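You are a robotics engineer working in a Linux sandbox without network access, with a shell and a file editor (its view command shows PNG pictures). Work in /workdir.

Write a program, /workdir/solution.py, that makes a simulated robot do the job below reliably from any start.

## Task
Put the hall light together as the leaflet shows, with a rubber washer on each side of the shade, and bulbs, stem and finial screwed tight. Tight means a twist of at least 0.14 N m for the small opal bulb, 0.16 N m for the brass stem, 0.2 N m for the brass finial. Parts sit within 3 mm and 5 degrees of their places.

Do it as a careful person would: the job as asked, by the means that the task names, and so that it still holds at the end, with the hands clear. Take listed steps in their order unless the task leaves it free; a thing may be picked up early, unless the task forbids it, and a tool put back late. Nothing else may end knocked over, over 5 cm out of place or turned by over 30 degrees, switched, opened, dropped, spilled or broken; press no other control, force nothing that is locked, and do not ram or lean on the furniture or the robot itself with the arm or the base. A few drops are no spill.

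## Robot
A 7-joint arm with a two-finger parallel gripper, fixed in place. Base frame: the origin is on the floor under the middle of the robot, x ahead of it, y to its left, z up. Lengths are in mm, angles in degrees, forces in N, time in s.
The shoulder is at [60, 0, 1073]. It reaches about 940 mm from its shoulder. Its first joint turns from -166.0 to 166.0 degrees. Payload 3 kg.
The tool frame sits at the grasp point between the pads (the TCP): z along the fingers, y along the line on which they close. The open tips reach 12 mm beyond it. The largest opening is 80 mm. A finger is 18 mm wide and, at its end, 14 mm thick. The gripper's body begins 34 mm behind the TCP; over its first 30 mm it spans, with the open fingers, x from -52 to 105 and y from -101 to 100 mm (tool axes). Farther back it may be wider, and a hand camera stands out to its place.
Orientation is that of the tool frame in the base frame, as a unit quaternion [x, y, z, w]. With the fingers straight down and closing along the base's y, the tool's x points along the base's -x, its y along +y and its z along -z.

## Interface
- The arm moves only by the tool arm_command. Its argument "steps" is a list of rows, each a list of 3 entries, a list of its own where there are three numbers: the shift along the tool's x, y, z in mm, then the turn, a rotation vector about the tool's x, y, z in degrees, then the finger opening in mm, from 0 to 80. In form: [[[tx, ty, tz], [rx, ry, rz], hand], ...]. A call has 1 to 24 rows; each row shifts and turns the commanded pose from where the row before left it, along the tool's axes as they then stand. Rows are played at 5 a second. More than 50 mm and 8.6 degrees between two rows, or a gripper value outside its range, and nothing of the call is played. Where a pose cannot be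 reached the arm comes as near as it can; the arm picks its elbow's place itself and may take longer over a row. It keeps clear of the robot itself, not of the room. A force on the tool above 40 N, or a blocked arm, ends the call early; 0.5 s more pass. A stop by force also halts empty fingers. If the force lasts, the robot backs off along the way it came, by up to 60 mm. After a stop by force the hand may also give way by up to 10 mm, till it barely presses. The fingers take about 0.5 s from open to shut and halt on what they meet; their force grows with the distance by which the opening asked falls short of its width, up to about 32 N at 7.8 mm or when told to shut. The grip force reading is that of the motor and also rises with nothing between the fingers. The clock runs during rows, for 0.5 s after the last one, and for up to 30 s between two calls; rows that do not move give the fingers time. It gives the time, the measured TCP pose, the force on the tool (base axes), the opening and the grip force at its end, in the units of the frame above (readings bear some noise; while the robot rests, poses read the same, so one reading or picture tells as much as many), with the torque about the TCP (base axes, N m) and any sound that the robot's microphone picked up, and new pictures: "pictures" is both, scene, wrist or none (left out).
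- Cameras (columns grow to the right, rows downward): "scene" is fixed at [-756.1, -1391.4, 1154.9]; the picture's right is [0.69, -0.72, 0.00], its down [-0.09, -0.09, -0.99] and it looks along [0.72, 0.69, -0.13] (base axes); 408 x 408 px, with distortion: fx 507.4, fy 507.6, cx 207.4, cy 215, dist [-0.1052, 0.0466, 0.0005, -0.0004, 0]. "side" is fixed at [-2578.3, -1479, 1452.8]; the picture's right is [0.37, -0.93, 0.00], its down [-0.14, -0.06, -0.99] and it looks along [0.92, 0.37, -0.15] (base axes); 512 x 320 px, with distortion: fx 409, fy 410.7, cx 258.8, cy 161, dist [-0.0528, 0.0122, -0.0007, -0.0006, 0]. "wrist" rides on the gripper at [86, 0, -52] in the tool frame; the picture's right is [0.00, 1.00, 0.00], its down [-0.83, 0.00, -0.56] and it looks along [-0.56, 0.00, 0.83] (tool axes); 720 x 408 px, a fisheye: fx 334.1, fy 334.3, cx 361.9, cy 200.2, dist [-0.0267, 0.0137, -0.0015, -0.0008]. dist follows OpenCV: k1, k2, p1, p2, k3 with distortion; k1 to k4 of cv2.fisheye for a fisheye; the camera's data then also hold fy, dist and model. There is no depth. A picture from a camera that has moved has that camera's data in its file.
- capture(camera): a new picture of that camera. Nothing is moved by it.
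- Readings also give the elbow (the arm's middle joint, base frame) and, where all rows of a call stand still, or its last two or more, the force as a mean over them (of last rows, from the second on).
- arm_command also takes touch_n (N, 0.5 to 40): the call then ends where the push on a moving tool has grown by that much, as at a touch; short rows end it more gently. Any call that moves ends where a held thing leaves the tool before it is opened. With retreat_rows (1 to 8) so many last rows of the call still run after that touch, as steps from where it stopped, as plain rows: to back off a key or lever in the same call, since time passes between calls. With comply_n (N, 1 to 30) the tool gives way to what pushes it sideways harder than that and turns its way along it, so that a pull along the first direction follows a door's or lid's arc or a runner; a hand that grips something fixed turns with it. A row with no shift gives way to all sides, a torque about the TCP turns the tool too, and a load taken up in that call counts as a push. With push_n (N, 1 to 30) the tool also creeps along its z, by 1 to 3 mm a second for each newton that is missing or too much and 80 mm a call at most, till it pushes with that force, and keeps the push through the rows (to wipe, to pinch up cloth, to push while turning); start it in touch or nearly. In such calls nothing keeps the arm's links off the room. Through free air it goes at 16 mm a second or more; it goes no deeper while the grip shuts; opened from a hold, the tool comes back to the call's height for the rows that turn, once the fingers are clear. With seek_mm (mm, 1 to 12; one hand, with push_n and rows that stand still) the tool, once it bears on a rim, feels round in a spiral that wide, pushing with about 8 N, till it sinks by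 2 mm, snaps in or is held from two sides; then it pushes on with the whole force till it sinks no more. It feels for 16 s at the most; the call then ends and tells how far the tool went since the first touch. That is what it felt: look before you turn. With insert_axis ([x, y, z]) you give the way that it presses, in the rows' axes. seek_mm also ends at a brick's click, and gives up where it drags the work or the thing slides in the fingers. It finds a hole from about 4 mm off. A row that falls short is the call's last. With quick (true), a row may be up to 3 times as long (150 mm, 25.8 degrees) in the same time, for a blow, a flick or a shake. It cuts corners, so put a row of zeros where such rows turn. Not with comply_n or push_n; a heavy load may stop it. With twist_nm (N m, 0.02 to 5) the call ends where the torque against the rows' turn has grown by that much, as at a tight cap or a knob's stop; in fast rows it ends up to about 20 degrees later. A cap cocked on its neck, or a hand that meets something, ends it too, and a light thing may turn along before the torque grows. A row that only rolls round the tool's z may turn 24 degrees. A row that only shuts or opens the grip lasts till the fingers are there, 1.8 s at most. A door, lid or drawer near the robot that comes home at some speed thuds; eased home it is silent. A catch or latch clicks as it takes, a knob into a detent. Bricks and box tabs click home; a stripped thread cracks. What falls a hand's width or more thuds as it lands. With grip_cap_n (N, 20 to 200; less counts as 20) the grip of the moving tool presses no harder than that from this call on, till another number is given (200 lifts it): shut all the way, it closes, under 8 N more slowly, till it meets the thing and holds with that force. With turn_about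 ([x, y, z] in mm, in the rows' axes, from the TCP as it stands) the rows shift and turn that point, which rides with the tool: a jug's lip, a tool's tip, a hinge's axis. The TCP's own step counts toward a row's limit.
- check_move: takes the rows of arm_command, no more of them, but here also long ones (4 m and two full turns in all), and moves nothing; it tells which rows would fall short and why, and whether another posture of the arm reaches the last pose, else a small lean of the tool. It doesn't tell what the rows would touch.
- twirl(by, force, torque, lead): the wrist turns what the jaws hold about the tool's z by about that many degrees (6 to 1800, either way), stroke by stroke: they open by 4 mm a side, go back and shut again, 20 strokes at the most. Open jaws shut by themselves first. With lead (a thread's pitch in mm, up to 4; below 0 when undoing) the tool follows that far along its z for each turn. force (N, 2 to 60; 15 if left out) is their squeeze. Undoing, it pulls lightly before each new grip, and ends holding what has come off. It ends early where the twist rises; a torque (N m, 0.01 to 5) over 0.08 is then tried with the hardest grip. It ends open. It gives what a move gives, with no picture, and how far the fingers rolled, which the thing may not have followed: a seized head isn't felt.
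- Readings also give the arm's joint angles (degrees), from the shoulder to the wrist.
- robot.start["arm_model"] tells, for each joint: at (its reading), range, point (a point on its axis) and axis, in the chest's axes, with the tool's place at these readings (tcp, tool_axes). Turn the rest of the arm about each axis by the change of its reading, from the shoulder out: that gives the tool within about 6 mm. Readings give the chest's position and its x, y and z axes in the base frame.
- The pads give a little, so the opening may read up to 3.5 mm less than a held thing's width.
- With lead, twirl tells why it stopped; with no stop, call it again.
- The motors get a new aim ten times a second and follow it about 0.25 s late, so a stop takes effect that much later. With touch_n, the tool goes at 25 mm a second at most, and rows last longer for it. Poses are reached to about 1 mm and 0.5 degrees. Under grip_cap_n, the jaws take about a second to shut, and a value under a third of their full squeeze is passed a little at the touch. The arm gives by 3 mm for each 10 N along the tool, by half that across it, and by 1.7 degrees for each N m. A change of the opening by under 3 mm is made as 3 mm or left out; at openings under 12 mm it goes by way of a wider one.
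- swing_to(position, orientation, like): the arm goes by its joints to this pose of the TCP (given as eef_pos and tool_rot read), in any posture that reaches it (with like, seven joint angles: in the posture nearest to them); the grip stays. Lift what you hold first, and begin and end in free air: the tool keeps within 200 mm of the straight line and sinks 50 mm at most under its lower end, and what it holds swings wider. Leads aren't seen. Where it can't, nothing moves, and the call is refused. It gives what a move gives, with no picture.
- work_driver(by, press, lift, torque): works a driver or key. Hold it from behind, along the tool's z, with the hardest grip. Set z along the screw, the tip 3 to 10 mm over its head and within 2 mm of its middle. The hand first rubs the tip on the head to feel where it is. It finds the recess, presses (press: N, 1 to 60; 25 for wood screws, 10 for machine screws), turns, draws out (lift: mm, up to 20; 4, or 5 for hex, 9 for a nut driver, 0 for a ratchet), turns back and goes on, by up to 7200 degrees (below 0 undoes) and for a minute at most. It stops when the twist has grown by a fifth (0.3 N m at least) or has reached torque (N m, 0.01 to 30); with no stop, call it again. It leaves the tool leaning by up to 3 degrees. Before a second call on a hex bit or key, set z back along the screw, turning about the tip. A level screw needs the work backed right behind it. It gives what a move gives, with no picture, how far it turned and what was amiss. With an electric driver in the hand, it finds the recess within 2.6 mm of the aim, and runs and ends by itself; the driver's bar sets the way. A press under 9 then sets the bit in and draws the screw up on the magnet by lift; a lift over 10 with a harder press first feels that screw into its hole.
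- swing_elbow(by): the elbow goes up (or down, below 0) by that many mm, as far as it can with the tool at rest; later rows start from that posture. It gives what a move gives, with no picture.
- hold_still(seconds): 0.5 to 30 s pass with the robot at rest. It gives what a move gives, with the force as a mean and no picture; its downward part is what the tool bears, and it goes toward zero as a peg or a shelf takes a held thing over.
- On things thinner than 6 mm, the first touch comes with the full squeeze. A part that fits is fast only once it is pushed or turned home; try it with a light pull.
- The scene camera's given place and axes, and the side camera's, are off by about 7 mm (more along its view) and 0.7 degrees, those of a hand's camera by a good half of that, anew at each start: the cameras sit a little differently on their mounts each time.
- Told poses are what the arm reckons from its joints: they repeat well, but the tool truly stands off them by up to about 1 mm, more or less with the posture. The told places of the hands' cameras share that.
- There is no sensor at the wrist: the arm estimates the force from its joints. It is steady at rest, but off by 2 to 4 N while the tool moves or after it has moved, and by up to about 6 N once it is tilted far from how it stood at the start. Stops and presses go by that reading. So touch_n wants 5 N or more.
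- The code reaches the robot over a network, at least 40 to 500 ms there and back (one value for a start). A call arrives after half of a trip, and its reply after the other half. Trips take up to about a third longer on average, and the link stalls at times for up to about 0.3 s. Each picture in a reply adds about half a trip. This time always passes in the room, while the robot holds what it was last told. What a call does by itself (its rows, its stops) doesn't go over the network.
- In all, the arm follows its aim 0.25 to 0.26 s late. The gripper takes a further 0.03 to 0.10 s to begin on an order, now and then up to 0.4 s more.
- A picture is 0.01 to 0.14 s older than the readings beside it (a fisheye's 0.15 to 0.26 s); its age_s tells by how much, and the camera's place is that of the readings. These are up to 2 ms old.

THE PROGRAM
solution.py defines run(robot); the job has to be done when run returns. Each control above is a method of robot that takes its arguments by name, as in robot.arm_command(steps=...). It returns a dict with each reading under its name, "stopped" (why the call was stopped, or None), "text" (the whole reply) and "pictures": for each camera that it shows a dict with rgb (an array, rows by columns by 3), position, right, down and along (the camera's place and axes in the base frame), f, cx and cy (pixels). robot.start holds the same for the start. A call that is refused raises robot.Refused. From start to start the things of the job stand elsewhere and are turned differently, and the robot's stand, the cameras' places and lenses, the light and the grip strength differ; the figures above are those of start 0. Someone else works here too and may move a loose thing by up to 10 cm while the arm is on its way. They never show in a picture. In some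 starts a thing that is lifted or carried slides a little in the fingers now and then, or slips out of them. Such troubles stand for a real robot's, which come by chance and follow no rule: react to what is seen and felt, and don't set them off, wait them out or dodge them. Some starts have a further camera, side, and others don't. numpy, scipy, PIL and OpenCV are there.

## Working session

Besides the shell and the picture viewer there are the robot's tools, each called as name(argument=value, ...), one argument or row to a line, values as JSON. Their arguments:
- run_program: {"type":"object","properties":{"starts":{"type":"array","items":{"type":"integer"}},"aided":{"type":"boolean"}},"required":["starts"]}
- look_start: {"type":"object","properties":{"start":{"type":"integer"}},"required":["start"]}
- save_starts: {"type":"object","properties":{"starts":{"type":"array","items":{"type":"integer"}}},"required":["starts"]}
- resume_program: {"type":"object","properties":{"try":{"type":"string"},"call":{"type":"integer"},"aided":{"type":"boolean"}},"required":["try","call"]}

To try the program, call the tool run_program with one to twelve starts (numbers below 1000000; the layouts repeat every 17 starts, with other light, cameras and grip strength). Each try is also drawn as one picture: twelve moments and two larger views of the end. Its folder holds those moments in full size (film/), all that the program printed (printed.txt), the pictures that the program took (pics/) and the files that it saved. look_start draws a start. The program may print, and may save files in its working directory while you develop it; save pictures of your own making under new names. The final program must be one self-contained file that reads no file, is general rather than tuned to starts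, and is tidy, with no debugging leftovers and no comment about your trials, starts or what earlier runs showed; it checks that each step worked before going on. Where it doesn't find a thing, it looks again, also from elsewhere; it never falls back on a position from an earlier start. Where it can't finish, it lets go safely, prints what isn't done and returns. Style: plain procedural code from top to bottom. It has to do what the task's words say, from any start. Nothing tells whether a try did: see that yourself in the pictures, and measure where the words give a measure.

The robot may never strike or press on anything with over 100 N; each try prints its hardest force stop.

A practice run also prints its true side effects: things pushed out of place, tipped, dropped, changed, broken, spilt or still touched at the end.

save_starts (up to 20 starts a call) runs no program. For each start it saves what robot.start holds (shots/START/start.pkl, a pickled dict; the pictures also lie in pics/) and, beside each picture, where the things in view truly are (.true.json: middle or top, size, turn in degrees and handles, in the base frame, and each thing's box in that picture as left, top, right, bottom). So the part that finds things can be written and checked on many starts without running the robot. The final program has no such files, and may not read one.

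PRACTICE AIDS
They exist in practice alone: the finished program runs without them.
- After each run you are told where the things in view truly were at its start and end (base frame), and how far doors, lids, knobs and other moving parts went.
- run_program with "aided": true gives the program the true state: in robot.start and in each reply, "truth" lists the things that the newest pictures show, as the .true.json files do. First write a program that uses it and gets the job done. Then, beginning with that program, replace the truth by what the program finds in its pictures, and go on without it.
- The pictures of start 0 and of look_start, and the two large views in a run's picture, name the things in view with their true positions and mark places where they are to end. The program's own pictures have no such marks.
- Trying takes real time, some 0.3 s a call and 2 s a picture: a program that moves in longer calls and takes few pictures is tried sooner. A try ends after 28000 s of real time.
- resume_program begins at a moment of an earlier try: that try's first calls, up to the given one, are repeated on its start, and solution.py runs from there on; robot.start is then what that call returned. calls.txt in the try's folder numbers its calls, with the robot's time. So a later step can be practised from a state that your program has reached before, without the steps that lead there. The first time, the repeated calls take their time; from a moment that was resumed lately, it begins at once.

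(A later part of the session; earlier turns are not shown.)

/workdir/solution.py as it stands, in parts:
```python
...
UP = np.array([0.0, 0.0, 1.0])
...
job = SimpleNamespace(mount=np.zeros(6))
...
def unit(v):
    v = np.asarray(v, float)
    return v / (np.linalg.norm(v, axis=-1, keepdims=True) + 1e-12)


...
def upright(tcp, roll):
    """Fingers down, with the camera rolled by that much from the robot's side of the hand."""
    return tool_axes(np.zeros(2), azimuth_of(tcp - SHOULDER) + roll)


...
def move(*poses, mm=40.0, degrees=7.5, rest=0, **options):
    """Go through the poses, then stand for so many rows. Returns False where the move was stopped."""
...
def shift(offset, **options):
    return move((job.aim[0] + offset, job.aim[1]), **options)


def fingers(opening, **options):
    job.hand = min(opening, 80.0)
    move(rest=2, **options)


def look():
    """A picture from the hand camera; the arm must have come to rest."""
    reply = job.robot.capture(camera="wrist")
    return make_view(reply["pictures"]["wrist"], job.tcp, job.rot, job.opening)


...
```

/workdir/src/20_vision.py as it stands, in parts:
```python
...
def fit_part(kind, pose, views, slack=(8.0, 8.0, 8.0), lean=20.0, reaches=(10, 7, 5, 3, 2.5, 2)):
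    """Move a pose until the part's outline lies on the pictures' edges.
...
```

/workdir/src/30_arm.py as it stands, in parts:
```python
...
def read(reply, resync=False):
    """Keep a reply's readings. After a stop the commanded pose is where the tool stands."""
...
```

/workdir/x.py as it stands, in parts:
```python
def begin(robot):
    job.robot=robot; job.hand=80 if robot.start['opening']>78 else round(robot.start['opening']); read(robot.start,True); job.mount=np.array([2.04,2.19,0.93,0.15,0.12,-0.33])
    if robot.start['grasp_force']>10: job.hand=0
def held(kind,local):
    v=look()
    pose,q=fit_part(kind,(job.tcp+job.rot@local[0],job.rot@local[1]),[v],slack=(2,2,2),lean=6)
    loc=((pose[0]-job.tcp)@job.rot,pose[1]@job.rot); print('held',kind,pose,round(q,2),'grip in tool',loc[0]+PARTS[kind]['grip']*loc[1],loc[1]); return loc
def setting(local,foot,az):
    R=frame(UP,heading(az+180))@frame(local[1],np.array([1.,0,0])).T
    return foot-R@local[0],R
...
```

```bash
cd /workdir && cat src/30_arm.py devhook.py x.py m.py dev.py truth.py mont.py last.sh
```

```text
# ---------------------------------------------------------------- the arm

SHOULDER = np.array([60.0, 0.0, 1073.0])
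FINGERS_DOWN = np.diag([-1.0, 1.0, -1.0])


def tool_axes(lean, yaw):
    """Fingers down, turned by yaw about the vertical, then tipped by the level rotation vector lean."""
    return turn(np.append(lean, 0.0)) @ turn(yaw * UP) @ FINGERS_DOWN


def lean_and_yaw(tcp, rot):
    """The inverse of tool_axes, with the yaw on the branch that the last joint can reach."""
    lean = unit(np.cross(-UP, rot[:, 2]))[:2] * angle_between(-UP, rot[:, 2])
    yaw = azimuth_of(-(turn(np.append(-lean, 0.0)) @ rot)[:, 0])
    outward = azimuth_of(tcp - SHOULDER)
    return lean, outward + (yaw - outward + 135) % 360 - 135


def upright(tcp, roll):
    """Fingers down, with the camera rolled by that much from the robot's side of the hand."""
    return tool_axes(np.zeros(2), azimuth_of(tcp - SHOULDER) + roll)


def path_through(poses, mm=40.0, degrees=7.5):
    """The poses one row apart that lead from the first given pose through the others."""
    path = []
    for (tcp0, rot0), (tcp1, rot1) in zip(poses, poses[1:]):
        (lean0, yaw0), (lean1, yaw1) = lean_and_yaw(tcp0, rot0), lean_and_yaw(tcp1, rot1)
        swing = np.hypot(np.linalg.norm(lean1 - lean0), yaw1 - yaw0)
        count = int(np.ceil(max(np.linalg.norm(tcp1 - tcp0) / mm, swing / degrees, 1e-3)))
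        for s in np.arange(1, count + 1) / count:
            path.append((tcp0 + s * (tcp1 - tcp0), tool_axes(lean0 + s * (lean1 - lean0), yaw0 + s * (yaw1 - yaw0))))
    return path


def rows_for(start, path):
    rows = []
    for (tcp0, rot0), (tcp1, rot1) in zip([start] + path, path):
        spin = Rotation.from_matrix(rot0.T @ rot1).as_rotvec(degrees=True)
        rows.append([((tcp1 - tcp0) @ rot0).tolist(), spin.tolist(), float(job.hand)])
    return rows


def read(reply, resync=False):
    """Keep a reply's readings. After a stop the commanded pose is where the tool stands."""
    job.reply = reply
    job.tcp = np.array(reply["eef_pos"], float)
    job.rot = Rotation.from_quat(reply["tool_rot"]).as_matrix()
    job.opening = reply["opening"]
    if resync or reply["stopped"] or np.linalg.norm(job.tcp - job.aim[0]) > 8:
        job.aim = (job.tcp, job.rot)
    return reply


def move(*poses, mm=40.0, degrees=7.5, rest=0, **options):
    """Go through the poses, then stand for so many rows. Returns False where the move was stopped."""
    path = path_through([job.aim, *poses], mm, degrees)
    path += (path or [job.aim])[-1:] * rest
    while path:
        batch, path = path[:24], path[24:]
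        rows = rows_for(job.aim, batch)
        job.aim = batch[-1]
        if read(job.robot.arm_command(steps=rows, **options))["stopped"]:
            return False
    return True


def shift(offset, **options):
    return move((job.aim[0] + offset, job.aim[1]), **options)


def fingers(opening, **options):
    job.hand = min(opening, 80.0)
    move(rest=2, **options)


def look():
    """A picture from the hand camera; the arm must have come to rest."""
    reply = job.robot.capture(camera="wrist")
    return make_view(reply["pictures"]["wrist"], job.tcp, job.rot, job.opening)


def forward(joints):
    """Tool poses for rows of joint angles, with the joints' axes and a point on each."""
    model = job.robot.start["arm_model"]
    rot = np.tile(np.eye(3), (len(joints), 1, 1))
    origin = np.tile(np.array(job.robot.start["chest position"], float), (len(joints), 1))
    axes, points = [], []
    for i in range(7):
        axis, point = unit(model["axis"][i]), np.array(model["point"][i])
        axes.append(rot @ axis)
        points.append(origin + rot @ point)
        rot = rot @ turn(np.outer(joints[:, i] - model["at"][i], axis))
        origin = points[-1] - rot @ point
    tool = Rotation.from_matrix(np.array(model["tool_axes"]).T).as_matrix()
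    return origin + rot @ np.array(model["tcp"]), rot @ tool, np.stack(axes, 1), np.stack(points, 1)


def postures(poses):
    """Elbow-up joint angles for tool poses, and by how many mm each falls short."""
    tcp, rot = (np.array(column) for column in zip(*poses))
    joints = np.tile([0.0, 25.0, 0.0, 110.0, 0.0, 45.0, 0.0], (len(poses), 1))
    joints[:, 0] = [azimuth_of(p - SHOULDER) for p in tcp]
    joints[:, 6] = joints[:, 0] - [lean_and_yaw(*pose)[1] for pose in poses]
    for _ in range(40):
        at, facing, axes, points = forward(joints)
        error = np.hstack([tcp - at, 200 * Rotation.from_matrix(rot @ facing.transpose(0, 2, 1)).as_rotvec()])
        rates = np.concatenate([np.cross(axes, at[:, None] - points), 200 * axes], 2)
        rates[:, 2] = 0
        step = np.degrees(np.linalg.solve(rates @ rates.transpose(0, 2, 1) + 150 * np.eye(7), rates @ error[..., None]))
        joints += step[..., 0] / np.maximum(1, np.abs(step).max(1) / 15)
        joints[:, 3] = np.maximum(joints[:, 3], 27)
    return joints, np.linalg.norm(error, axis=1)


# ---- development hooks
import pickle as _pk, types as _ty
np.set_printoptions(suppress=True,precision=2,linewidth=200)
_D=dict(n=0,pic=0,last={},verbose=True)
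_SKIP=('time_s','eef_pos','tool_rot','wrist_force','ft_torque','opening','grasp_force','joint angles','elbow','chest position','chest axes','pictures','mean force',"joints allow a turn about the tool's z of")
def _wrap(robot):
    def mk(name):
        def f(**kw):
            _D['n']+=1
            try: r=getattr(robot,name)(**kw)
            except robot.Refused as e:
                print('#%d REFUSED'%_D['n'],name,e); raise
            o={k:(len(v) if k=='steps' else v) for k,v in kw.items()}
            extra=[l for l in r['text'].split('\n') if l.split(':')[0] not in _SKIP]
            if 'eef_pos' in r and name!='capture':
                _D['r']=r
                R=Rotation.from_quat(r['tool_rot']).as_matrix()
                print('#%d %.0fs'%(_D['n'],r['time_s']),name[:5],o,'h',kw['steps'][-1][2] if 'steps' in kw else '',r['eef_pos'],'tilt %.0f'%angle_between(R[:,2],-UP),'F',r['wrist_force'],'T',r['ft_torque'],'op',r['opening'],r['grasp_force'],'J',[round(j) for j in r['joint angles']],extra or '')
            elif name!='capture': print('#%d'%_D['n'],name,extra)
            if r.get('pictures') and 'wrist' in r['pictures']:
                p=dict(r['pictures']['wrist']); q=_D['r']; p.update(tcp=np.array(q['eef_pos']),R=Rotation.from_quat(q['tool_rot']).as_matrix(),opening=q['opening'],truth=r.get('truth'),mount=job.mount.copy())
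                _pk.dump(p,open('p%03d.pkl'%_D['n'],'wb'))
                ch=[]
                for t in r.get('truth') or []:
                    k=(t['name'],tuple(t['centre']),t['yaw'],t['tilt'])
                    if k not in _D['last']: ch.append('%s %s y%d t%d'%(t['name'].split()[-1],[int(c) for c in t['centre']],t['yaw'],t['tilt']))
                    _D['last'][k]=1
                print('#%d picture'%_D['n'],'; '.join(ch))
            return r
        return f
    _D['r']=robot.start
    return _ty.SimpleNamespace(start=robot.start,Refused=robot.Refused,**{n:mk(n) for n in ('arm_command','capture','check_move','twirl','swing_to','swing_elbow','hold_still')})
_run=run
def run(robot):
    _run(_wrap(robot))
def begin(robot):
    job.robot=robot; job.hand=80 if robot.start['opening']>78 else round(robot.start['opening']); read(robot.start,True); job.mount=np.array([2.04,2.19,0.93,0.15,0.12,-0.33])
    if robot.start['grasp_force']>10: job.hand=0
def held(kind,local):
    v=look()
    pose,q=fit_part(kind,(job.tcp+job.rot@local[0],job.rot@local[1]),[v],slack=(2,2,2),lean=6)
    loc=((pose[0]-job.tcp)@job.rot,pose[1]@job.rot); print('held',kind,pose,round(q,2),'grip in tool',loc[0]+PARTS[kind]['grip']*loc[1],loc[1]); return loc
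def setting(local,foot,az):
    R=frame(UP,heading(az+180))@frame(local[1],np.array([1.,0,0])).T
    return foot-R@local[0],R
def tilted_pick(kind,pose,tilt,wide):
    foot,ax=pose; g=PARTS[kind]['grip']; G=foot+g*ax
    R=frame(heading(azimuth_of(-ax),tilt-90),-ax*[1,1,0])
    move((G-R[:,2]*50+UP*60,R),rest=2); v0=look(); move((G-R[:,2]*50,R),rest=2); v=look()
    (foot,ax),q=fit_part(kind,pose,[v0,v]); print('fit',foot,ax,q); G=foot+g*ax
    R=frame(heading(azimuth_of(-ax),tilt-90),-ax*[1,1,0])
    if kind=='stem': G=G+UP*2
    fingers(wide); move((G-R[:,2]*40,R),(G,R),mm=15,rest=1); fingers(0)
    local=((foot-job.tcp)@job.rot,ax@job.rot); shift(UP*30,mm=15,rest=2); return held(kind,local)
def run(robot):
    begin(robot)
    foot,ax=np.array([382.42,376.78,763.74]),unit([-0.31,-0.92,0.22]); G=foot+56*ax
    R=frame(-UP,ax)
    move((G+UP*60,R),rest=2); fingers(62)
    move((G,R),mm=15,rest=1); fingers(0)
    shift(UP*50,mm=20)
    T=turn(UP*115); G2=np.array([410,100,G[2]])
    move((G2+UP*50,T@R),(G2+UP*8,T@R)); shift(-UP*14,mm=3,touch_n=5); fingers(62); shift(UP*60)
    ax=T@ax
    local=tilted_pick('bulb',(G2-56*ax,ax),37,62)
    shift(UP*60)
    S=np.array([540.3,175.6,786])
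    p,R=setting(local,S+UP*15,115); move((p+UP*10,R),(p,R),rest=2)
    held('bulb',local)
    p,R=setting(local,S+UP*5,115); move((p,R),rest=2); held('bulb',local)
    shift(-UP*35,mm=3,touch_n=6); move(rest=2); held('bulb',local)
    fingers(62); look(); move((job.aim[0]-job.aim[1][:,2]*60,job.aim[1]),rest=2); look()
    p=S+UP*110; move((p,upright(p,45)),rest=2); look()
import glob,pickle,sys,time
exec(''.join(open(f).read() for f in sorted(glob.glob('/workdir/src/[1-8]*.py'))))
np.set_printoptions(suppress=True,precision=2,linewidth=170)
def loadv(f,opening=None):
    p=pickle.load(open(f,'rb')); v=make_view(p,p['tcp'],p['R'],p.get('opening',80) if opening is None else opening); v['name']=f; v['truth']=p.get('truth'); return v
def draw(v,items,scale=2,crop=None):
    im=cv2.resize(v['rgb'].clip(0,255).astype(np.uint8),None,fx=scale,fy=scale,interpolation=cv2.INTER_CUBIC)
    m=cv2.resize(v['clear'],None,fx=scale,fy=scale).astype(np.uint8); im[cv2.morphologyEx(m,cv2.MORPH_GRADIENT,np.ones((2,2)))>0]=(0,255,255)
    allp=[]
    for it in items:
        P=outline(it[0],it[1],v)[0] if isinstance(it[0],str) else it
        uv=(project(v,P)+.5)*scale-.5; allp.append(uv)
        for u in uv: cv2.circle(im,(int(round(u[0])),int(round(u[1]))),1,(255,0,0),-1)
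    if crop:
        c=np.vstack(allp); c=((c.min(0)+c.max(0))/2).astype(int); im=cv2.getRectSubPix(im,crop,(float(c[0]),float(c[1])))
    return im
def save(ims,cols,out='/workdir/v/a.png'):
    h=max(i.shape[0] for i in ims); w=max(i.shape[1] for i in ims); M=np.zeros(((len(ims)+cols-1)//cols*h,cols*w,3),np.uint8)
    for k,i in enumerate(ims): M[k//cols*h:k//cols*h+i.shape[0],k%cols*w:k%cols*w+i.shape[1]]=i
    cv2.imwrite(out,M[:,:,::-1])
import json,pickle,numpy as np
def things(s):
    t={}
    for c in ('scene','wrist','side'):
        try:
            for th in json.load(open(f'/workdir/shots/{s}/pics/000_{c}.true.json'))['things']: t[(th['name'],tuple(th['centre']))]=th
        except FileNotFoundError: pass
    return list(t.values())
def pan(s):
    d=[t for t in things(s) if 'trim' in t['name']][0]; a=np.radians(d['yaw']+90)
    R=np.array([[np.cos(a),-np.sin(a),0],[np.sin(a),np.cos(a),0],[0,0,1]])
    p=np.array(d['centre'])-R@[70,275,0]; p[2]=752
    return p,R
import sys, cv2, numpy as np
def mont(files, out, cols, scale=1.0):
    ims=[cv2.imread(f) for f in files]
    ims=[cv2.resize(i,None,fx=scale,fy=scale,interpolation=cv2.INTER_AREA if scale<1 else cv2.INTER_CUBIC) for i in ims]
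    h=max(i.shape[0] for i in ims); w=max(i.shape[1] for i in ims)
    rows=(len(ims)+cols-1)//cols
    M=np.zeros((rows*h,cols*w,3),np.uint8)
    for k,i in enumerate(ims):
        cv2.putText(i,files[k][-28:],(3,12),0,0.4,(0,255,255),1)
        M[k//cols*h:k//cols*h+i.shape[0],k%cols*w:k%cols*w+i.shape[1]]=i
    cv2.imwrite(out,M)
if __name__=='__main__':
    mont(sys.argv[4:],sys.argv[1],int(sys.argv[2]),float(sys.argv[3]))
ls -d /workdir/runs/*_start* | sort -V | tail -${1:-1}
```

```bash
cd /workdir && cat geo.py fit0.py; ls runs runs/009* shots/4 shots/4/pics start0/pics; cat runs/009*/printed.txt | cut -c1-260; cat runs/009*/calls.txt
```

```text
import numpy as np, cv2, pickle, glob
from scipy.spatial.transform import Rotation as Rot
from scipy.optimize import least_squares
def load(f):
    v=pickle.load(open(f,'rb')); v['name']=f
    return v
def campose(v,c=np.zeros(6)):
    A=np.column_stack([v['right'],v['down'],v['along']]); A=Rot.from_matrix(A).as_matrix()
    return np.array(v['position'])+A@c[:3], A@Rot.from_rotvec(c[3:],degrees=True).as_matrix()
def proj(v,P,c=np.zeros(6)):
    o,A=campose(v,c); q=(np.atleast_2d(P)-o)@A
    r=np.hypot(q[:,0],q[:,1])+1e-9; th=np.arctan2(r,q[:,2]); k=v['dist']; t2=th*th
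    d=th*(1+t2*(k[0]+t2*(k[1]+t2*(k[2]+t2*k[3]))))/r
    return np.column_stack([v['cx']+v['f']*d*q[:,0],v['cy']+v['fy']*d*q[:,1]])
def rays(v,uv,c=np.zeros(6)):
    o,A=campose(v,c); uv=np.atleast_2d(uv).astype(float)
    x=(uv[:,0]-v['cx'])/v['f']; y=(uv[:,1]-v['cy'])/v['fy']; d=np.hypot(x,y)+1e-9; th=d.copy(); k=v['dist']
    for _ in range(8):
        t2=th*th; th=d/(1+t2*(k[0]+t2*(k[1]+t2*(k[2]+t2*k[3]))))
    return o,np.column_stack([np.sin(th)*x/d,np.sin(th)*y/d,np.cos(th)])@A.T
def onplane(v,uv,z,c=np.zeros(6)):
    o,D=rays(v,uv,c); return o+D*((z-o[2])/D[:,2:3])
def circle(ctr,r,n=48):
    a=np.arange(n)*2*np.pi/n
    return np.array(ctr)+r*np.column_stack([np.cos(a),np.sin(a),0*a])
def ortho(v,z,x0,x1,y0,y1,s,c=np.zeros(6)):
    X,Y=np.meshgrid(np.arange(x0,x1,s),np.arange(y0,y1,s),indexing='ij')
    uv=proj(v,np.column_stack([X.ravel(),Y.ravel(),np.full(X.size,z)]),c).astype(np.float32).reshape(X.shape+(2,))
    return cv2.remap(v['rgb'],uv[...,0],uv[...,1],cv2.INTER_CUBIC)
from geo import *
import sys
vs=[load(f) for f in sorted(glob.glob('runs/004_start4/c*.pkl'))][:17]
for v in vs:
    v['g']=cv2.GaussianBlur(v['rgb'].astype(np.float32).mean(2),(0,0),0.6)
    m=np.zeros((408,720),np.uint8); cv2.circle(m,(362,200),352,1,-1); m[:3]=0;m[-3:]=0
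    cv2.fillPoly(m,[np.array([(185,283),(225,283),(245,305),(240,365),(190,408),(0,408),(0,340),(110,375)]),np.array([(530,283),(485,283),(468,310),(478,365),(525,408),(720,408),(720,340),(605,375)])],0)
    v['m']=m
F={'s0':[540,175,786,13.2,1],'s1':[540,265,786,13.2,1],'boss':[540,220,770,5,1],'r0':[410,410,772,14.5,1],'r1':[410,495,772,14.5,1],'tube':[610,410,787,5.5,1],'w0':[510,410,764,16,1],'w1':[510,480,764,16,1],'label':None}
del F['label']
names=list(F); x=np.concatenate([np.zeros(6)]+[F[n][:4] for n in names])
def samp(img,uv): return cv2.remap(img,uv[...,0].astype(np.float32),uv[...,1].astype(np.float32),cv2.INTER_CUBIC)
for it,W in enumerate([9,7,5,3,2,2]):
    obs=[]
    for vi,v in enumerate(vs):
        for k,n in enumerate(names):
            p=x[6+4*k:10+4*k]; uv=proj(v,circle(p[:3],p[3]),x[:6]); u2=proj(v,circle(p[:3],p[3]+.1),x[:6])
            t=np.roll(uv,1,0)-np.roll(uv,-1,0); nn=np.column_stack([t[:,1],-t[:,0]]); nn/=np.linalg.norm(nn,axis=1)[:,None]; nn*=np.sign(((u2-uv)*nn).sum(1))[:,None]
            s=np.arange(-W-.5,W+.51,.25); pr=samp(v['g'],uv[:,None]+s[None,:,None]*nn[:,None]); g=pr[:,4:]-pr[:,:-4]; j=g.argmax(1)
            ok=(samp(v['m'].astype(np.float32),uv[:,None])[:,0]>.9)&(g.max(1)>6)&(j>0)&(j<g.shape[1]-1)
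            if ok.sum()>20: obs.append((vi,k,ok,(uv+s[j+2][:,None]*nn)[ok],nn[ok]))
    def res(x):
        return np.concatenate([((proj(vs[vi],circle(x[6+4*k:9+4*k],x[9+4*k])[ok],x[:6])-e)*nn).sum(1) for vi,k,ok,e,nn in obs])
    x=least_squares(res,x,loss='cauchy',f_scale=W/4,max_nfev=8).x
    print(it,np.median(np.abs(res(x))),x[:6].round(2))
for k,n in enumerate(names): print(n,x[6+4*k:10+4*k].round(2))
np.save('cal4.npy',x[:6])
# per view shift
for vi,v in enumerate(vs):
    ob=[o for o in obs if o[0]==vi]
    def r2(d): return np.concatenate([((proj(v,circle(x[6+4*k:9+4*k]+d,x[9+4*k])[ok],x[:6])-e)*nn).sum(1) for _,k,ok,e,nn in ob]+[d*.3])
    d=least_squares(r2,np.zeros(3),loss='cauchy',f_scale=.5).x; print(vi,len(ob),d.round(2),np.median(np.abs(r2(d))).round(2))
runs:
002_start4
003_start4
004_start4
006_start4
007_start4
008_start11
009_start4

runs/009_start4:
calls.txt
film
film.png
p012.pkl
p014.pkl
p019.pkl
p022.pkl
p024.pkl
p027.pkl
p029.pkl
p031.pkl
p033.pkl
pics
printed.txt
solution.py

shots/4:
pics
start.pkl

shots/4/pics:
000_scene.json
000_scene.png
000_scene.true.json
000_side.json
000_side.png
000_side.true.json
000_wrist.json
000_wrist.png
000_wrist.true.json

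start0/pics:
000_scene.json
000_scene.png
000_side.json
000_side.png
000_wrist.json
000_wrist.png
#1 3s arm_c {'steps': 12} h 80.0 [364.8, 324.8, 835.5] tilt 0 F [0.0, 0.8, -1.5] T [-0.01, -0.03, 0.09] op 80.0 0.0 J [40, 11, 7, 148, -3, 22, -22] 
#2 4s arm_c {'steps': 2} h 62.0 [364.8, 325.0, 835.5] tilt 0 F [-0.2, 0.7, -1.6] T [0.0, -0.04, 0.09] op 62.0 0.0 J [40, 11, 7, 148, -3, 22, -22] 
#3 6s arm_c {'steps': 5} h 62.0 [365.3, 324.9, 775.9] tilt 0 F [0.4, 1.4, -0.5] T [-0.16, 0.03, 0.18] op 62.0 0.0 J [41, 21, 4, 146, -7, 13, -19] 
#4 7s arm_c {'steps': 2} h 0.0 [365.3, 324.9, 776.0] tilt 0 F [-0.1, 1.5, -0.6] T [-0.1, -0.04, 0.16] op 46.1 24.8 J [41, 21, 4, 146, -7, 13, -19] 
#5 9s arm_c {'steps': 3} h 0.0 [364.9, 324.6, 825.5] tilt 0 F [-0.5, -0.2, -2.8] T [0.03, -0.04, -0.09] op 46.1 24.6 J [39, 12, 7, 148, -4, 20, -21] 
#6 13s arm_c {'steps': 18} h 0.0 [410.0, 99.8, 784.3] tilt 0 F [-1.7, 0.7, -0.7] T [-0.03, -0.24, -0.01] op 46.1 24.9 J [8, 13, 6, 160, -10, 7, -163] 
#7 14s arm_c {'steps': 5, 'touch_n': 5} h 0.0 [410.3, 100.4, 775.8] tilt 0 F [-0.4, 0.5, 0.3] T [-0.04, -0.12, 0.21] op 46.1 25.1 J [9, 15, 4, 160, -11, 6, -162] ["stopped in row 5: the force on the tool changed by as much as was asked; the commanded pose now 
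#8 16s arm_c {'steps': 2} h 62.0 [410.3, 100.4, 775.7] tilt 0 F [-0.5, 0.3, 0.2] T [-0.02, -0.09, 0.21] op 62.1 0.1 J [9, 15, 4, 160, -11, 6, -162] 
#9 17s arm_c {'steps': 2} h 62.0 [409.3, 100.8, 835.7] tilt 0 F [0.5, 0.5, -2.6] T [-0.07, -0.01, -0.06] op 62.1 0.0 J [2, 1, 14, 163, 0, 16, -170] 
#10 22s arm_c {'steps': 24} h 62.0 [438.7, 103.0, 875.4] tilt 35 F [-1.2, -0.3, -0.8] T [0.0, 0.06, -0.04] op 62.1 0.2 J [9, 13, 5, 132, 3, 70, -2] 
#11 23s arm_c {'steps': 3} h 62.0 [439.7, 103.9, 876.3] tilt 37 F [-0.4, -0.4, -0.8] T [0.02, 0.16, 0.02] op 62.1 0.1 J [9, 14, 4, 131, 3, 72, 5] 
#12 picture washer [510, 410, 762] y-90 t0; shade [518, -67, 811] y-56 t0; washer [510, 480, 762] y-90 t0; disc [610, 495, 765] y-90 t0; bulb [394, 99, 772] y-132 t77; bulb [478, 578, 772] y87 t77; stem [441, 384, 764] y165 t84; finial [564, 551, 768] y-109 t0
#13 25s arm_c {'steps': 4} h 62.0 [439.6, 103.8, 815.8] tilt 37 F [-1.7, 0.3, 0.4] T [-0.1, -0.17, 0.13] op 62.1 0.0 J [9, 22, 4, 130, 3, 64, 5] 
#14 picture 
fit [356.05  94.97 765.64] [0.97 0.11 0.2 ] 0.9302042423875505
#15 26s arm_c {'steps': 2} h 62.0 [439.7, 103.7, 816.0] tilt 37 F [-1.8, 0.2, 0.4] T [-0.09, -0.18, 0.12] op 62.1 0.1 J [9, 22, 4, 130, 3, 64, 5] 
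#16 28s arm_c {'steps': 5} h 62.0 [410.7, 101.2, 777.0] tilt 37 F [0.0, 0.8, 1.7] T [0.01, -0.06, 0.25] op 62.1 0.0 J [10, 24, 4, 135, 3, 57, 5] 
#17 29s arm_c {'steps': 2} h 0.0 [410.7, 101.1, 776.9] tilt 37 F [0.0, 0.8, 1.5] T [0.01, -0.05, 0.25] op 46.1 24.9 J [10, 24, 4, 135, 3, 57, 5] 
#18 31s arm_c {'steps': 4} h 0.0 [410.1, 101.1, 806.9] tilt 37 F [-0.5, 1.0, -2.3] T [-0.11, 0.12, 0.02] op 46.1 24.6 J [9, 20, 5, 136, 3, 60, 5] 
#19 picture bulb [393, 99, 803] y-132 t77
held bulb (array([355.09,  95.41, 797.71]), array([0.98, 0.11, 0.17])) 0.7 grip in tool [ 0.4   0.61 -0.31] [-0.69 -0.   -0.73]
#20 32s arm_c {'steps': 2} h 0.0 [410.0, 101.2, 867.2] tilt 37 F [-1.7, 2.8, -2.0] T [-0.26, -0.03, 0.12] op 46.1 25.4 J [9, 11, 5, 137, 4, 68, 5] 
#21 36s arm_c {'steps': 19} h 0.0 [539.5, 177.4, 857.2] tilt 43 F [-0.9, 2.8, 0.0] T [-0.19, -0.01, 0.3] op 46.1 24.7 J [-12, 24, 22, 126, 42, 54, -138] 
#22 picture bulb [539, 179, 840] y-54 t3
held bulb (array([539.77, 177.59, 801.75]), array([ 0.  , -0.02,  1.  ])) 0.44 grip in tool [ 0.24  0.03 -0.97] [-0.68  0.   -0.74]
#23 38s arm_c {'steps': 3} h 0.0 [540.1, 176.8, 847.1] tilt 43 F [-0.5, 3.1, 0.3] T [-0.18, 0.02, 0.17] op 46.1 24.8 J [-11, 25, 20, 125, 42, 54, -139] 
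#24 picture bulb [540, 178, 829] y-54 t3
held bulb (array([539.88, 178.03, 791.85]), array([-0.  , -0.03,  1.  ])) 0.45 grip in tool [-0.17  0.72 -0.84] [-0.66  0.01 -0.75]
#25 39s arm_c {'steps': 12, 'touch_n': 6} h 0.0 [540.4, 176.9, 843.2] tilt 43 F [-1.7, 0.8, 1.2] T [0.06, -0.07, 0.04] op 46.1 24.9 J [-11, 26, 20, 125, 42, 53, -139] ["stopped in row 4: the force on the tool changed by as much as was asked; the commanded pose
#26 40s arm_c {'steps': 2} h 0.0 [540.4, 176.9, 843.2] tilt 43 F [-1.5, 1.2, -0.5] T [0.07, -0.09, 0.03] op 46.1 25.1 J [-11, 26, 20, 125, 42, 53, -139] 
#27 picture bulb [540, 178, 826] y-54 t3
held bulb (array([539.84, 178.21, 787.63]), array([ 0.01, -0.03,  1.  ])) 0.48 grip in tool [-0.14  0.23 -0.42] [-0.67  0.   -0.75]
#28 41s arm_c {'steps': 2} h 62.0 [540.4, 176.9, 843.2] tilt 43 F [-1.5, 1.1, -0.6] T [0.07, -0.11, 0.02] op 62.1 0.0 J [-11, 26, 20, 125, 42, 53, -139] 
#29 picture bulb [520, 141, 785] y60 t64
#30 43s arm_c {'steps': 4} h 62.0 [556.9, 139.4, 886.7] tilt 43 F [-0.5, 2.9, -1.0] T [-0.08, 0.13, 0.11] op 62.1 0.0 J [-14, 22, 18, 123, 39, 61, -138] 
#31 picture 
#32 46s arm_c {'steps': 11} h 62.0 [540.0, 175.7, 896.3] tilt 0 F [-0.7, -0.8, -0.8] T [0.11, -0.21, 0.01] op 62.1 0.2 J [12, 10, 8, 135, -3, 35, -43] 
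#33 picture 
1 3.0 s arm_command
2 4.2 s arm_command
3 5.8 s arm_command
4 7.4 s arm_command
5 8.6 s arm_command
6 12.8 s arm_command
7 14.4 s arm_command
8 15.6 s arm_command
9 16.6 s arm_command
10 21.9 s arm_command
11 23.1 s arm_command
12 23.2 s capture
13 24.7 s arm_command
14 24.8 s capture
15 25.9 s arm_command
16 27.5 s arm_command
17 29.2 s arm_command
18 30.6 s arm_command
19 30.7 s capture
20 31.7 s arm_command
21 36.1 s arm_command
22 36.2 s capture
23 37.5 s arm_command
24 37.6 s capture
25 39.0 s arm_command
26 40.0 s arm_command
27 40.1 s capture
28 41.4 s arm_command
29 41.5 s capture
30 42.9 s arm_command
31 43.0 s capture
32 45.9 s arm_command
33 46.0 s capture
```

View /workdir/shots/4/pics/000_wrist.png

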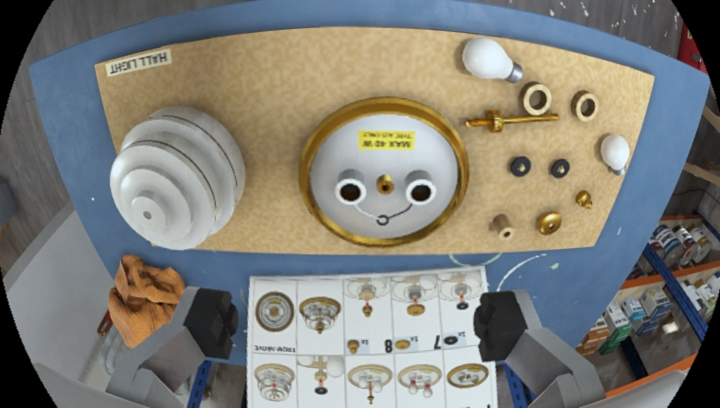

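View /workdir/start0/pics/000_scene.png

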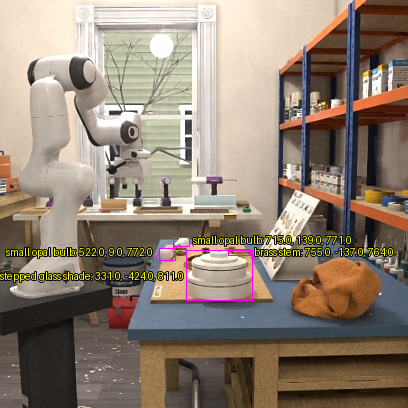

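```bash
cd /workdir && cat > m.py <<'EOF'
def run(robot):
    begin(robot)
    S=np.array([540.3,175.6,786])
    local=(np.array([0,0.5,-0.6])-56*unit([-0.66,0.01,-0.75]),unit([-0.66,0.01,-0.75]))
    local=held('bulb',local)
    p,R=setting(local,S+UP*5,115); move((p,R),rest=2); local=held('bulb',local)
    foot=job.tcp+job.rot@local[0]; shift((S-foot)*[1,1,0],rest=2); local=held('bulb',local)
    shift(-UP*25,mm=2,touch_n=6); move(rest=2); held('bulb',local)
    move(rest=10,push_n=8,seek_mm=4,insert_axis=(-UP@job.aim[1]).tolist()); held('bulb',local)
    fingers(62); look(); move((job.aim[0]-job.aim[1][:,2]*60,job.aim[1]),rest=2); look()
    p=S+UP*110; move((p,upright(p,45)),rest=2); look()
EOF
cat > b.sh <<'EOF'
cd /workdir; cat src/[1-8]*.py x.py m.py devhook.py > solution.py; python3 -m py_compile solution.py
EOF
sh b.sh
```

```text
(no output)
```

resume_program(
  try="009_start4",
  call=23,
  aided=true,
)

```text
start 4: the program ran to its end; ended at 67 s after 16 calls; force stops 0; side effects: none; picture: runs/010_start4/film.png
truly, at the start (base frame, mm): rubber shade washer middle [510.0, 410.0, 762.0], turned -90.0 degrees; stepped glass shade middle [518.0, -67.0, 811.0], turned -56.0 degrees; rubber shade washer middle [510.0, 480.0, 762.0], turned -90.0 degrees; brass trim disc middle [610.0, 495.0, 765.0], turned -90.0 degrees; small opal bulb middle [370.0, 340.0, 772.0], turned 113.0 degrees; small opal bulb middle [478.0, 578.0, 772.0], turned 87.0 degrees; brass stem middle [441.0, 384.0, 764.0], turned 165.0 degrees; brass finial middle [564.0, 551.0, 768.0], turned -109.0 degrees; hall light pan middle [540.0, 220.0, 769.0], turned -90.0 degrees; hall light board middle [510.0, 220.0, 763.0], turned -90.0 degrees
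truly, at the end (base frame, mm): rubber shade washer middle [510.0, 410.0, 762.0], turned -90.0 degrees; stepped glass shade middle [518.0, -67.0, 811.0], turned -56.0 degrees; rubber shade washer middle [510.0, 480.0, 762.0], turned -90.0 degrees; brass trim disc middle [610.0, 495.0, 765.0], turned -90.0 degrees; small opal bulb middle [535.0, 173.0, 815.0], turned -56.0 degrees; small opal bulb middle [478.0, 578.0, 772.0], turned 87.0 degrees; brass stem middle [441.0, 384.0, 764.0], turned 165.0 degrees; brass finial middle [564.0, 551.0, 768.0], turned -109.0 degrees; hall light pan middle [536.0, 218.0, 769.0], turned -92.0 degrees; hall light board middle [510.0, 220.0, 763.0], turned -90.0 degrees; hall light leaflet middle [828.0, 205.0, 873.0], turned -86.0 degrees
oard [510, 220, 763] y-90 t0; leaflet [828, 205, 873] y-86 t0
held bulb (array([540.06, 178.13, 791.92]), array([-0.  , -0.04,  1.  ])) 0.44 grip in tool [-0.06  0.51 -1.02] [-0.66  0.01 -0.75]
#2 39s arm_c {'steps': 3} h 0.0 [540.7, 176.6, 846.2] tilt 41 F [-1.5, 3.0, -0.4] T [-0.19, -0.01, 0.13] op 46.1 24.7 J [-10, 25, 20, 125, 40, 53, -137] 
#3 picture bulb [540, 177, 829] y-53 t1
held bulb (array([540.66, 175.34, 791.11]), array([-0.  ,  0.01,  1.  ])) 0.46 grip in tool [-0.24  0.45 -0.99] [-0.67  0.01 -0.74]
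#4 40s arm_c {'steps': 3} h 0.0 [540.7, 176.6, 846.2] tilt 41 F [-1.5, 3.0, -0.5] T [-0.19, -0.01, 0.13] op 46.1 25.1 J [-10, 25, 20, 125, 40, 53, -137] 
#5 picture 
held bulb (array([541.01, 174.76, 791.28]), array([-0.01,  0.02,  1.  ])) 0.46 grip in tool [-0.41  0.52 -1.04] [-0.68  0.01 -0.73]
#6 43s arm_c {'steps': 13, 'touch_n': 6} h 0.0 [540.2, 174.9, 832.7] tilt 41 F [0.9, 1.7, 1.4] T [-0.13, 0.1, 0.4] op 46.1 25.0 J [-10, 27, 20, 125, 41, 51, -138] ["stopped in row 9: the force on the tool changed by as much as was asked; the commanded pose now lies on the row's line, as far along as the tool got"]
#7 44s arm_c {'steps': 2} h 0.0 [540.3, 174.9, 832.7] tilt 41 F [-0.5, -1.6, 1.0] T [0.05, -0.05, 0.39] op 46.1 25.1 J [-10, 27, 20, 125, 41, 51, -138] 
#8 picture bulb [540, 175, 815] y-53 t0
held bulb (array([541.8 , 172.78, 777.69]), array([-0.04,  0.02,  1.  ])) 0.28 grip in tool [-0.12  0.86 -1.14] [-0.69  0.03 -0.73]
#9 61s arm_c {'steps': 10, 'push_n': 8, 'seek_mm': 4, 'insert_axis': [0.660417064473141, -0.0057464082449161236, 0.7508770070690419]} h 0.0 [535.3, 173.0, 832.4] tilt 41 F [9.2, 8.5, 6.0] T [0.16, -0.08, 0.07] op 46.1 24.6 J [-10, 25, 20, 127, 42, 49, -137] ['the tool went since the first touch: [-4.8, -2.1, -0.3]']
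#10 picture bulb [535, 173, 815] y-56 t0; pan [537, 218, 769] y-92 t0
held bulb (array([536.45, 171.87, 777.24]), array([-0.03,  0.01,  1.  ])) 0.28 grip in tool [-0.13  0.75 -0.96] [-0.66  0.04 -0.75]
#11 63s arm_c {'steps': 2} h 62.0 [535.3, 173.0, 832.4] tilt 41 F [0.3, 1.9, -0.4] T [0.0, 0.09, 0.09] op 62.1 0.1 J [-10, 25, 20, 127, 42, 49, -137] 
#12 picture pan [536, 218, 769] y-92 t0
#13 64s arm_c {'steps': 4} h 62.0 [547.7, 134.6, 874.8] tilt 41 F [-0.5, 2.1, -1.5] T [0.06, 0.14, 0.04] op 62.1 0.1 J [-13, 20, 18, 126, 39, 57, -136] 
#14 picture 
#15 67s arm_c {'steps': 11} h 62.0 [540.4, 175.6, 896.6] tilt 0 F [0.2, -0.6, -1.2] T [0.16, -0.02, 0.04] op 62.1 0.1 J [12, 10, 8, 135, -2, 35, -44] 
#16 picture
```

```bash
cd /workdir && ls runs/010_start4/pics && python3 mont.py v/a.png 2 1 $(ls runs/010_start4/pics/*wrist.png | tail -4)
```

```text
030_wrist.json
030_wrist.png
032_wrist.json
032_wrist.png
034_wrist.json
034_wrist.png
038_wrist.json
038_wrist.png
041_wrist.json
041_wrist.png
043_wrist.json
043_wrist.png
045_wrist.json
045_wrist.png
048_wrist.json
048_wrist.png
```

View /workdir/v/a.png

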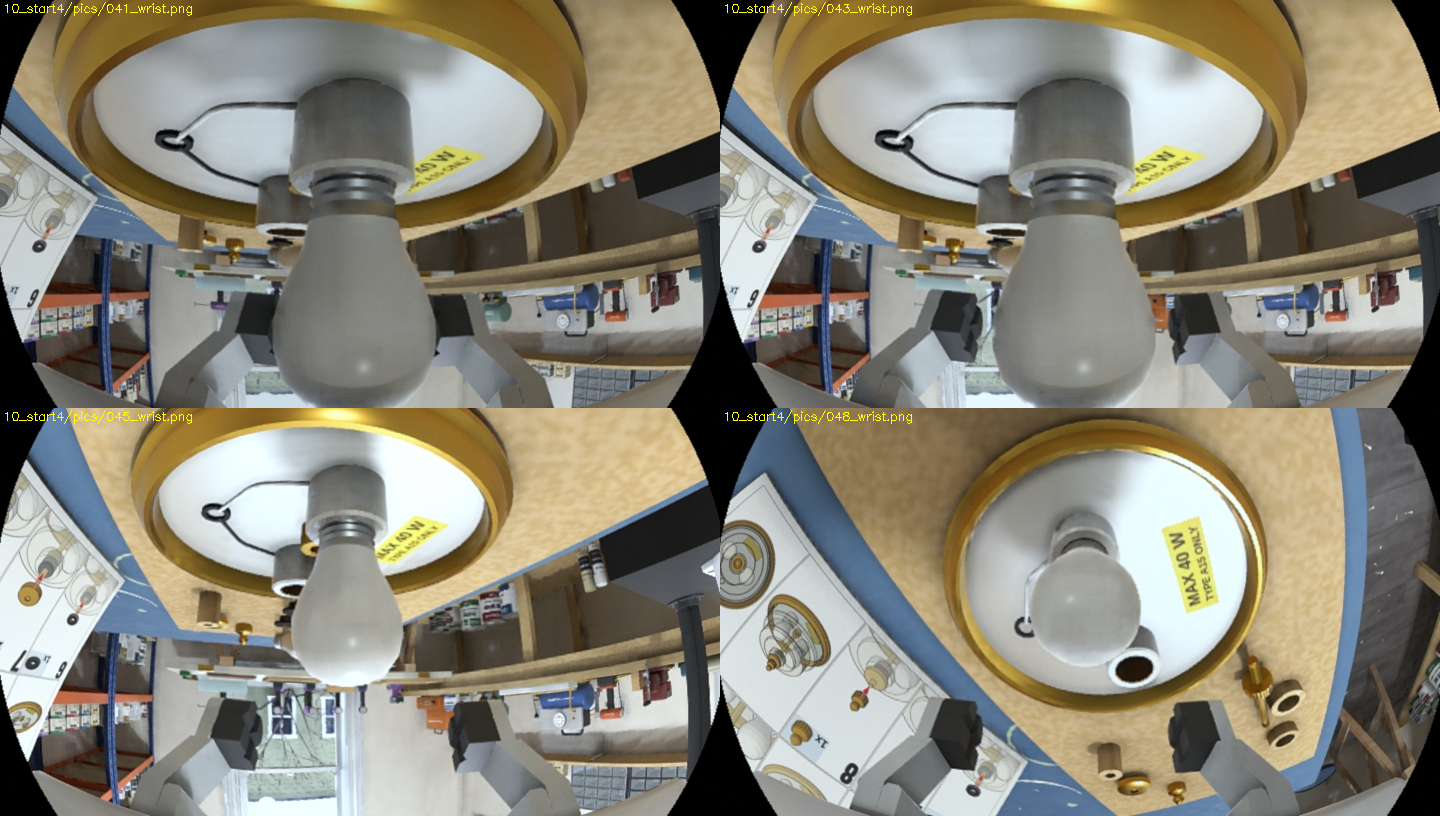

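```bash
cd /workdir && tail -3 runs/010_start4/calls.txt; cat > m.py <<'EOF'
def run(robot):
    begin(robot)
    v=look()
    pose,q=fit_part('bulb',(np.array([535.,173,777]),UP),[v],slack=(4,4,1),lean=2); print(pose,q)
    G=np.array([535.2,173,832.5])
    R=upright(G,45)
    move((G+UP*40,R),(G,R),mm=15,rest=1)
    for k in range(3):
        r=robot.twirl(by=1080,force=15,torque=0.2,lead=3.6); read(r,True); job.hand=round(r['opening'])
        look()
    shift(UP*70,rest=2); look()
EOF
sh b.sh
```

```text
37 64.5 s capture
38 67.3 s arm_command
39 67.4 s capture
```

resume_program(
  try="010_start4",
  call=38,
  aided=true,
)

```text
start 4: the program ran to its end; ended at 168 s after 10 calls; force stops 0; side effects: none; picture: runs/011_start4/film.png
truly, at the start (base frame, mm): rubber shade washer middle [510.0, 410.0, 762.0], turned -90.0 degrees; stepped glass shade middle [518.0, -67.0, 811.0], turned -56.0 degrees; rubber shade washer middle [510.0, 480.0, 762.0], turned -90.0 degrees; brass trim disc middle [610.0, 495.0, 765.0], turned -90.0 degrees; small opal bulb middle [370.0, 340.0, 772.0], turned 113.0 degrees; small opal bulb middle [478.0, 578.0, 772.0], turned 87.0 degrees; brass stem middle [441.0, 384.0, 764.0], turned 165.0 degrees; brass finial middle [564.0, 551.0, 768.0], turned -109.0 degrees; hall light pan middle [540.0, 220.0, 769.0], turned -90.0 degrees; hall light board middle [510.0, 220.0, 763.0], turned -90.0 degrees
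truly, at the end (base frame, mm): rubber shade washer middle [510.0, 410.0, 762.0], turned -90.0 degrees; stepped glass shade middle [518.0, -67.0, 811.0], turned -56.0 degrees; rubber shade washer middle [510.0, 480.0, 762.0], turned -90.0 degrees; brass trim disc middle [610.0, 495.0, 765.0], turned -90.0 degrees; small opal bulb middle [535.0, 173.0, 804.0], turned -51.0 degrees; small opal bulb middle [478.0, 578.0, 772.0], turned 87.0 degrees; brass stem middle [441.0, 384.0, 764.0], turned 165.0 degrees; brass finial middle [564.0, 551.0, 768.0], turned -109.0 degrees; hall light pan middle [536.0, 218.0, 769.0], turned -92.0 degrees; hall light board middle [510.0, 220.0, 763.0], turned -90.0 degrees; hall light leaflet middle [828.0, 205.0, 873.0], turned -86.0 degrees
#1 picture washer [510, 410, 762] y-90 t0; shade [518, -67, 811] y-56 t0; washer [510, 480, 762] y-90 t0; disc [610, 495, 765] y-90 t0; bulb [535, 173, 815] y-56 t0; bulb [478, 578, 772] y87 t77; stem [441, 384, 764] y165 t84; finial [564, 551, 768] y-109 t0; pan [536, 218, 769] y-92 t0; board [510, 220, 763] y-90 t0; leaflet [828, 205, 873] y-86 t0
(array([536.35, 176.25, 777.05]), array([-0.01, -0.01,  1.  ])) 0.10953810340479801
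#2 69s arm_c {'steps': 6} h 62.0 [534.6, 172.6, 832.0] tilt 0 F [-1.4, 0.2, 0.1] T [-0.04, -0.2, 0.14] op 62.1 0.1 J [13, 18, 7, 136, -5, 26, -41] 
#3 142s twirl {'by': 1080, 'force': 15, 'torque': 0.2, 'lead': 3.6} h  [535.3, 173.0, 822.2] tilt 1 F [-0.5, 0.5, -0.4] T [-0.03, -0.1, 0.02] op 69.2 0.1 J [36, 20, -14, 136, 11, 26, 61] ['fingers rolled: 1032.0', 'strokes: 8', 'stopped: the twist at the wrist rose to the torque asked for']
#4 picture bulb [535, 173, 804] y-49 t0
#5 154s twirl {'by': 1080, 'force': 15, 'torque': 0.2, 'lead': 3.6} h  [535.3, 173.0, 822.1] tilt 0 F [-0.6, 0.1, -1.5] T [0.1, -0.23, 0.02] op 70.2 0.0 J [36, 20, -14, 136, 11, 26, 62] ['fingers rolled: 1.0', 'strokes: 2', 'stopped: the twist at the wrist rose to the torque asked for']
#6 picture bulb [535, 173, 804] y-51 t0
#7 167s twirl {'by': 1080, 'force': 15, 'torque': 0.2, 'lead': 3.6} h  [535.2, 173.1, 822.1] tilt 1 F [-1.6, 0.8, -2.0] T [0.0, -0.15, -0.03] op 70.2 0.0 J [36, 20, -14, 136, 11, 26, 64] ['fingers rolled: 2.0', 'strokes: 2', 'stopped: the twist at the wrist rose to the torque asked for']
#8 picture 
#9 168s arm_c {'steps': 4} h 70.0 [534.6, 173.1, 891.8] tilt 1 F [-0.7, 0.0, -1.8] T [0.14, -0.11, 0.01] op 70.2 0.0 J [38, 10, -18, 136, 5, 35, 68] 
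#10 picture
```

```bash
cd /workdir && tail -4 runs/011_start4/calls.txt; cat > m.py <<'EOF'
def run(robot):
    begin(robot)
    for t in (0.25,0.3,0.4,0.5,0.7,1.0):
        r=robot.twirl(by=60,force=15,torque=t,lead=3.6); read(r,True); job.hand=round(r['opening'])
        look()
    print(r['text'])
    shift(UP*70,rest=2); look()
EOF
sh b.sh
```

```text
45 166.8 s twirl
46 166.9 s capture
47 168.3 s arm_command
48 168.4 s capture
```

resume_program(
  try="011_start4",
  call=46,
  aided=true,
)

```text
start 4: the program ran to its end; ended at 256 s after 14 calls; force stops 0; side effects: none; picture: runs/012_start4/film.png
truly, at the start (base frame, mm): rubber shade washer middle [510.0, 410.0, 762.0], turned -90.0 degrees; stepped glass shade middle [518.0, -67.0, 811.0], turned -56.0 degrees; rubber shade washer middle [510.0, 480.0, 762.0], turned -90.0 degrees; brass trim disc middle [610.0, 495.0, 765.0], turned -90.0 degrees; small opal bulb middle [370.0, 340.0, 772.0], turned 113.0 degrees; small opal bulb middle [478.0, 578.0, 772.0], turned 87.0 degrees; brass stem middle [441.0, 384.0, 764.0], turned 165.0 degrees; brass finial middle [564.0, 551.0, 768.0], turned -109.0 degrees; hall light pan middle [540.0, 220.0, 769.0], turned -90.0 degrees; hall light board middle [510.0, 220.0, 763.0], turned -90.0 degrees
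truly, at the end (base frame, mm): rubber shade washer middle [510.0, 410.0, 762.0], turned -90.0 degrees; stepped glass shade middle [518.0, -67.0, 811.0], turned -56.0 degrees; rubber shade washer middle [510.0, 480.0, 762.0], turned -90.0 degrees; brass trim disc middle [610.0, 495.0, 765.0], turned -90.0 degrees; small opal bulb middle [533.0, 174.0, 804.0], turned -58.0 degrees; small opal bulb middle [478.0, 578.0, 772.0], turned 87.0 degrees; brass stem middle [441.0, 384.0, 764.0], turned 165.0 degrees; brass finial middle [564.0, 551.0, 768.0], turned -109.0 degrees; hall light pan middle [537.0, 219.0, 769.0], turned -95.0 degrees; hall light board middle [510.0, 220.0, 763.0], turned -90.0 degrees; hall light leaflet middle [828.0, 205.0, 873.0], turned -86.0 degrees
t at the wrist rose to the torque asked for']
#2 picture washer [510, 410, 762] y-90 t0; shade [518, -67, 811] y-56 t0; washer [510, 480, 762] y-90 t0; disc [610, 495, 765] y-90 t0; bulb [535, 173, 804] y-53 t0; bulb [478, 578, 772] y87 t77; stem [441, 384, 764] y165 t84; finial [564, 551, 768] y-109 t0; pan [536, 218, 769] y-92 t0; board [510, 220, 763] y-90 t0; leaflet [828, 205, 873] y-86 t0
#3 191s twirl {'by': 60, 'force': 15, 'torque': 0.3, 'lead': 3.6} h  [534.9, 173.0, 822.3] tilt 0 F [0.0, 1.4, -2.8] T [-0.08, 0.12, 0.06] op 69.7 0.1 J [38, 20, -16, 136, 14, 26, 77] ['fingers rolled: 2.0', 'strokes: 2', 'stopped: the twist at the wrist rose to the torque asked for']
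#4 picture bulb [535, 173, 804] y-54 t0
#5 204s twirl {'by': 60, 'force': 15, 'torque': 0.4, 'lead': 3.6} h  [534.8, 173.0, 822.3] tilt 0 F [0.0, 0.8, -1.8] T [0.02, -0.05, 0.13] op 69.1 0.0 J [39, 20, -17, 136, 15, 25, 82] ['fingers rolled: 2.0', 'strokes: 2', 'stopped: the twist at the wrist rose to the torque asked for']
#6 picture 
#7 216s twirl {'by': 60, 'force': 15, 'torque': 0.5, 'lead': 3.6} h  [534.7, 172.6, 822.3] tilt 0 F [-0.6, 0.4, -0.4] T [-0.01, 0.04, 0.05] op 70.0 0.0 J [40, 21, -19, 136, 16, 26, 90] ['fingers rolled: 2.0', 'strokes: 2', 'stopped: the twist at the wrist rose to the torque asked for']
#8 picture 
#9 240s twirl {'by': 60, 'force': 15, 'torque': 0.7, 'lead': 3.6} h  [534.4, 172.9, 822.5] tilt 0 F [0.0, 0.4, -2.9] T [0.02, 0.1, 0.06] op 69.6 0.1 J [48, 22, -25, 136, 22, 26, 97] ['fingers rolled: 60.0', 'strokes: 3']
#10 picture bulb [534, 174, 804] y-57 t0; pan [537, 219, 769] y-94 t0
#11 254s twirl {'by': 60, 'force': 15, 'torque': 1.0, 'lead': 3.6} h  [532.9, 172.4, 822.6] tilt 0 F [0.5, 0.3, -1.2] T [0.05, 0.07, 0.09] op 68.9 0.0 J [53, 22, -30, 136, 26, 27, 92] ['fingers rolled: 60.0', 'strokes: 2']
#12 picture bulb [533, 174, 804] y-58 t0; pan [537, 219, 769] y-95 t0
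time_s: 253.8
eef_pos: [532.9, 172.4, 822.6]
tool_rot: [0.713, 0.701, 0.003, -0.003]
wrist_force: [0.5, 0.3, -1.2]
mean force: [0.53, 0.38, -1.16]
ft_torque: [0.05, 0.07, 0.09]
opening: 68.9
grasp_force: 0.0
joint angles: [53.0, 22.5, -30.1, 135.5, 26.1, 27.0, 92.2]
elbow: [206.1, 123.9, 1338.1]
chest position: [0.1, 0.1, 1073.2]
chest axes: [[1.0, 0.0, 0.0], [0.0, 1.0, 0.0], [0.0, 0.0, 1.0]]
fingers rolled: 60.0
strokes: 2
#13 255s arm_c {'steps': 4} h 69.0 [532.7, 171.7, 891.9] tilt 0 F [-0.1, 0.5, -1.3] T [-0.03, -0.04, 0.03] op 68.9 0.1 J [59, 12, -38, 137, 14, 34, 101] 
#14 picture
```

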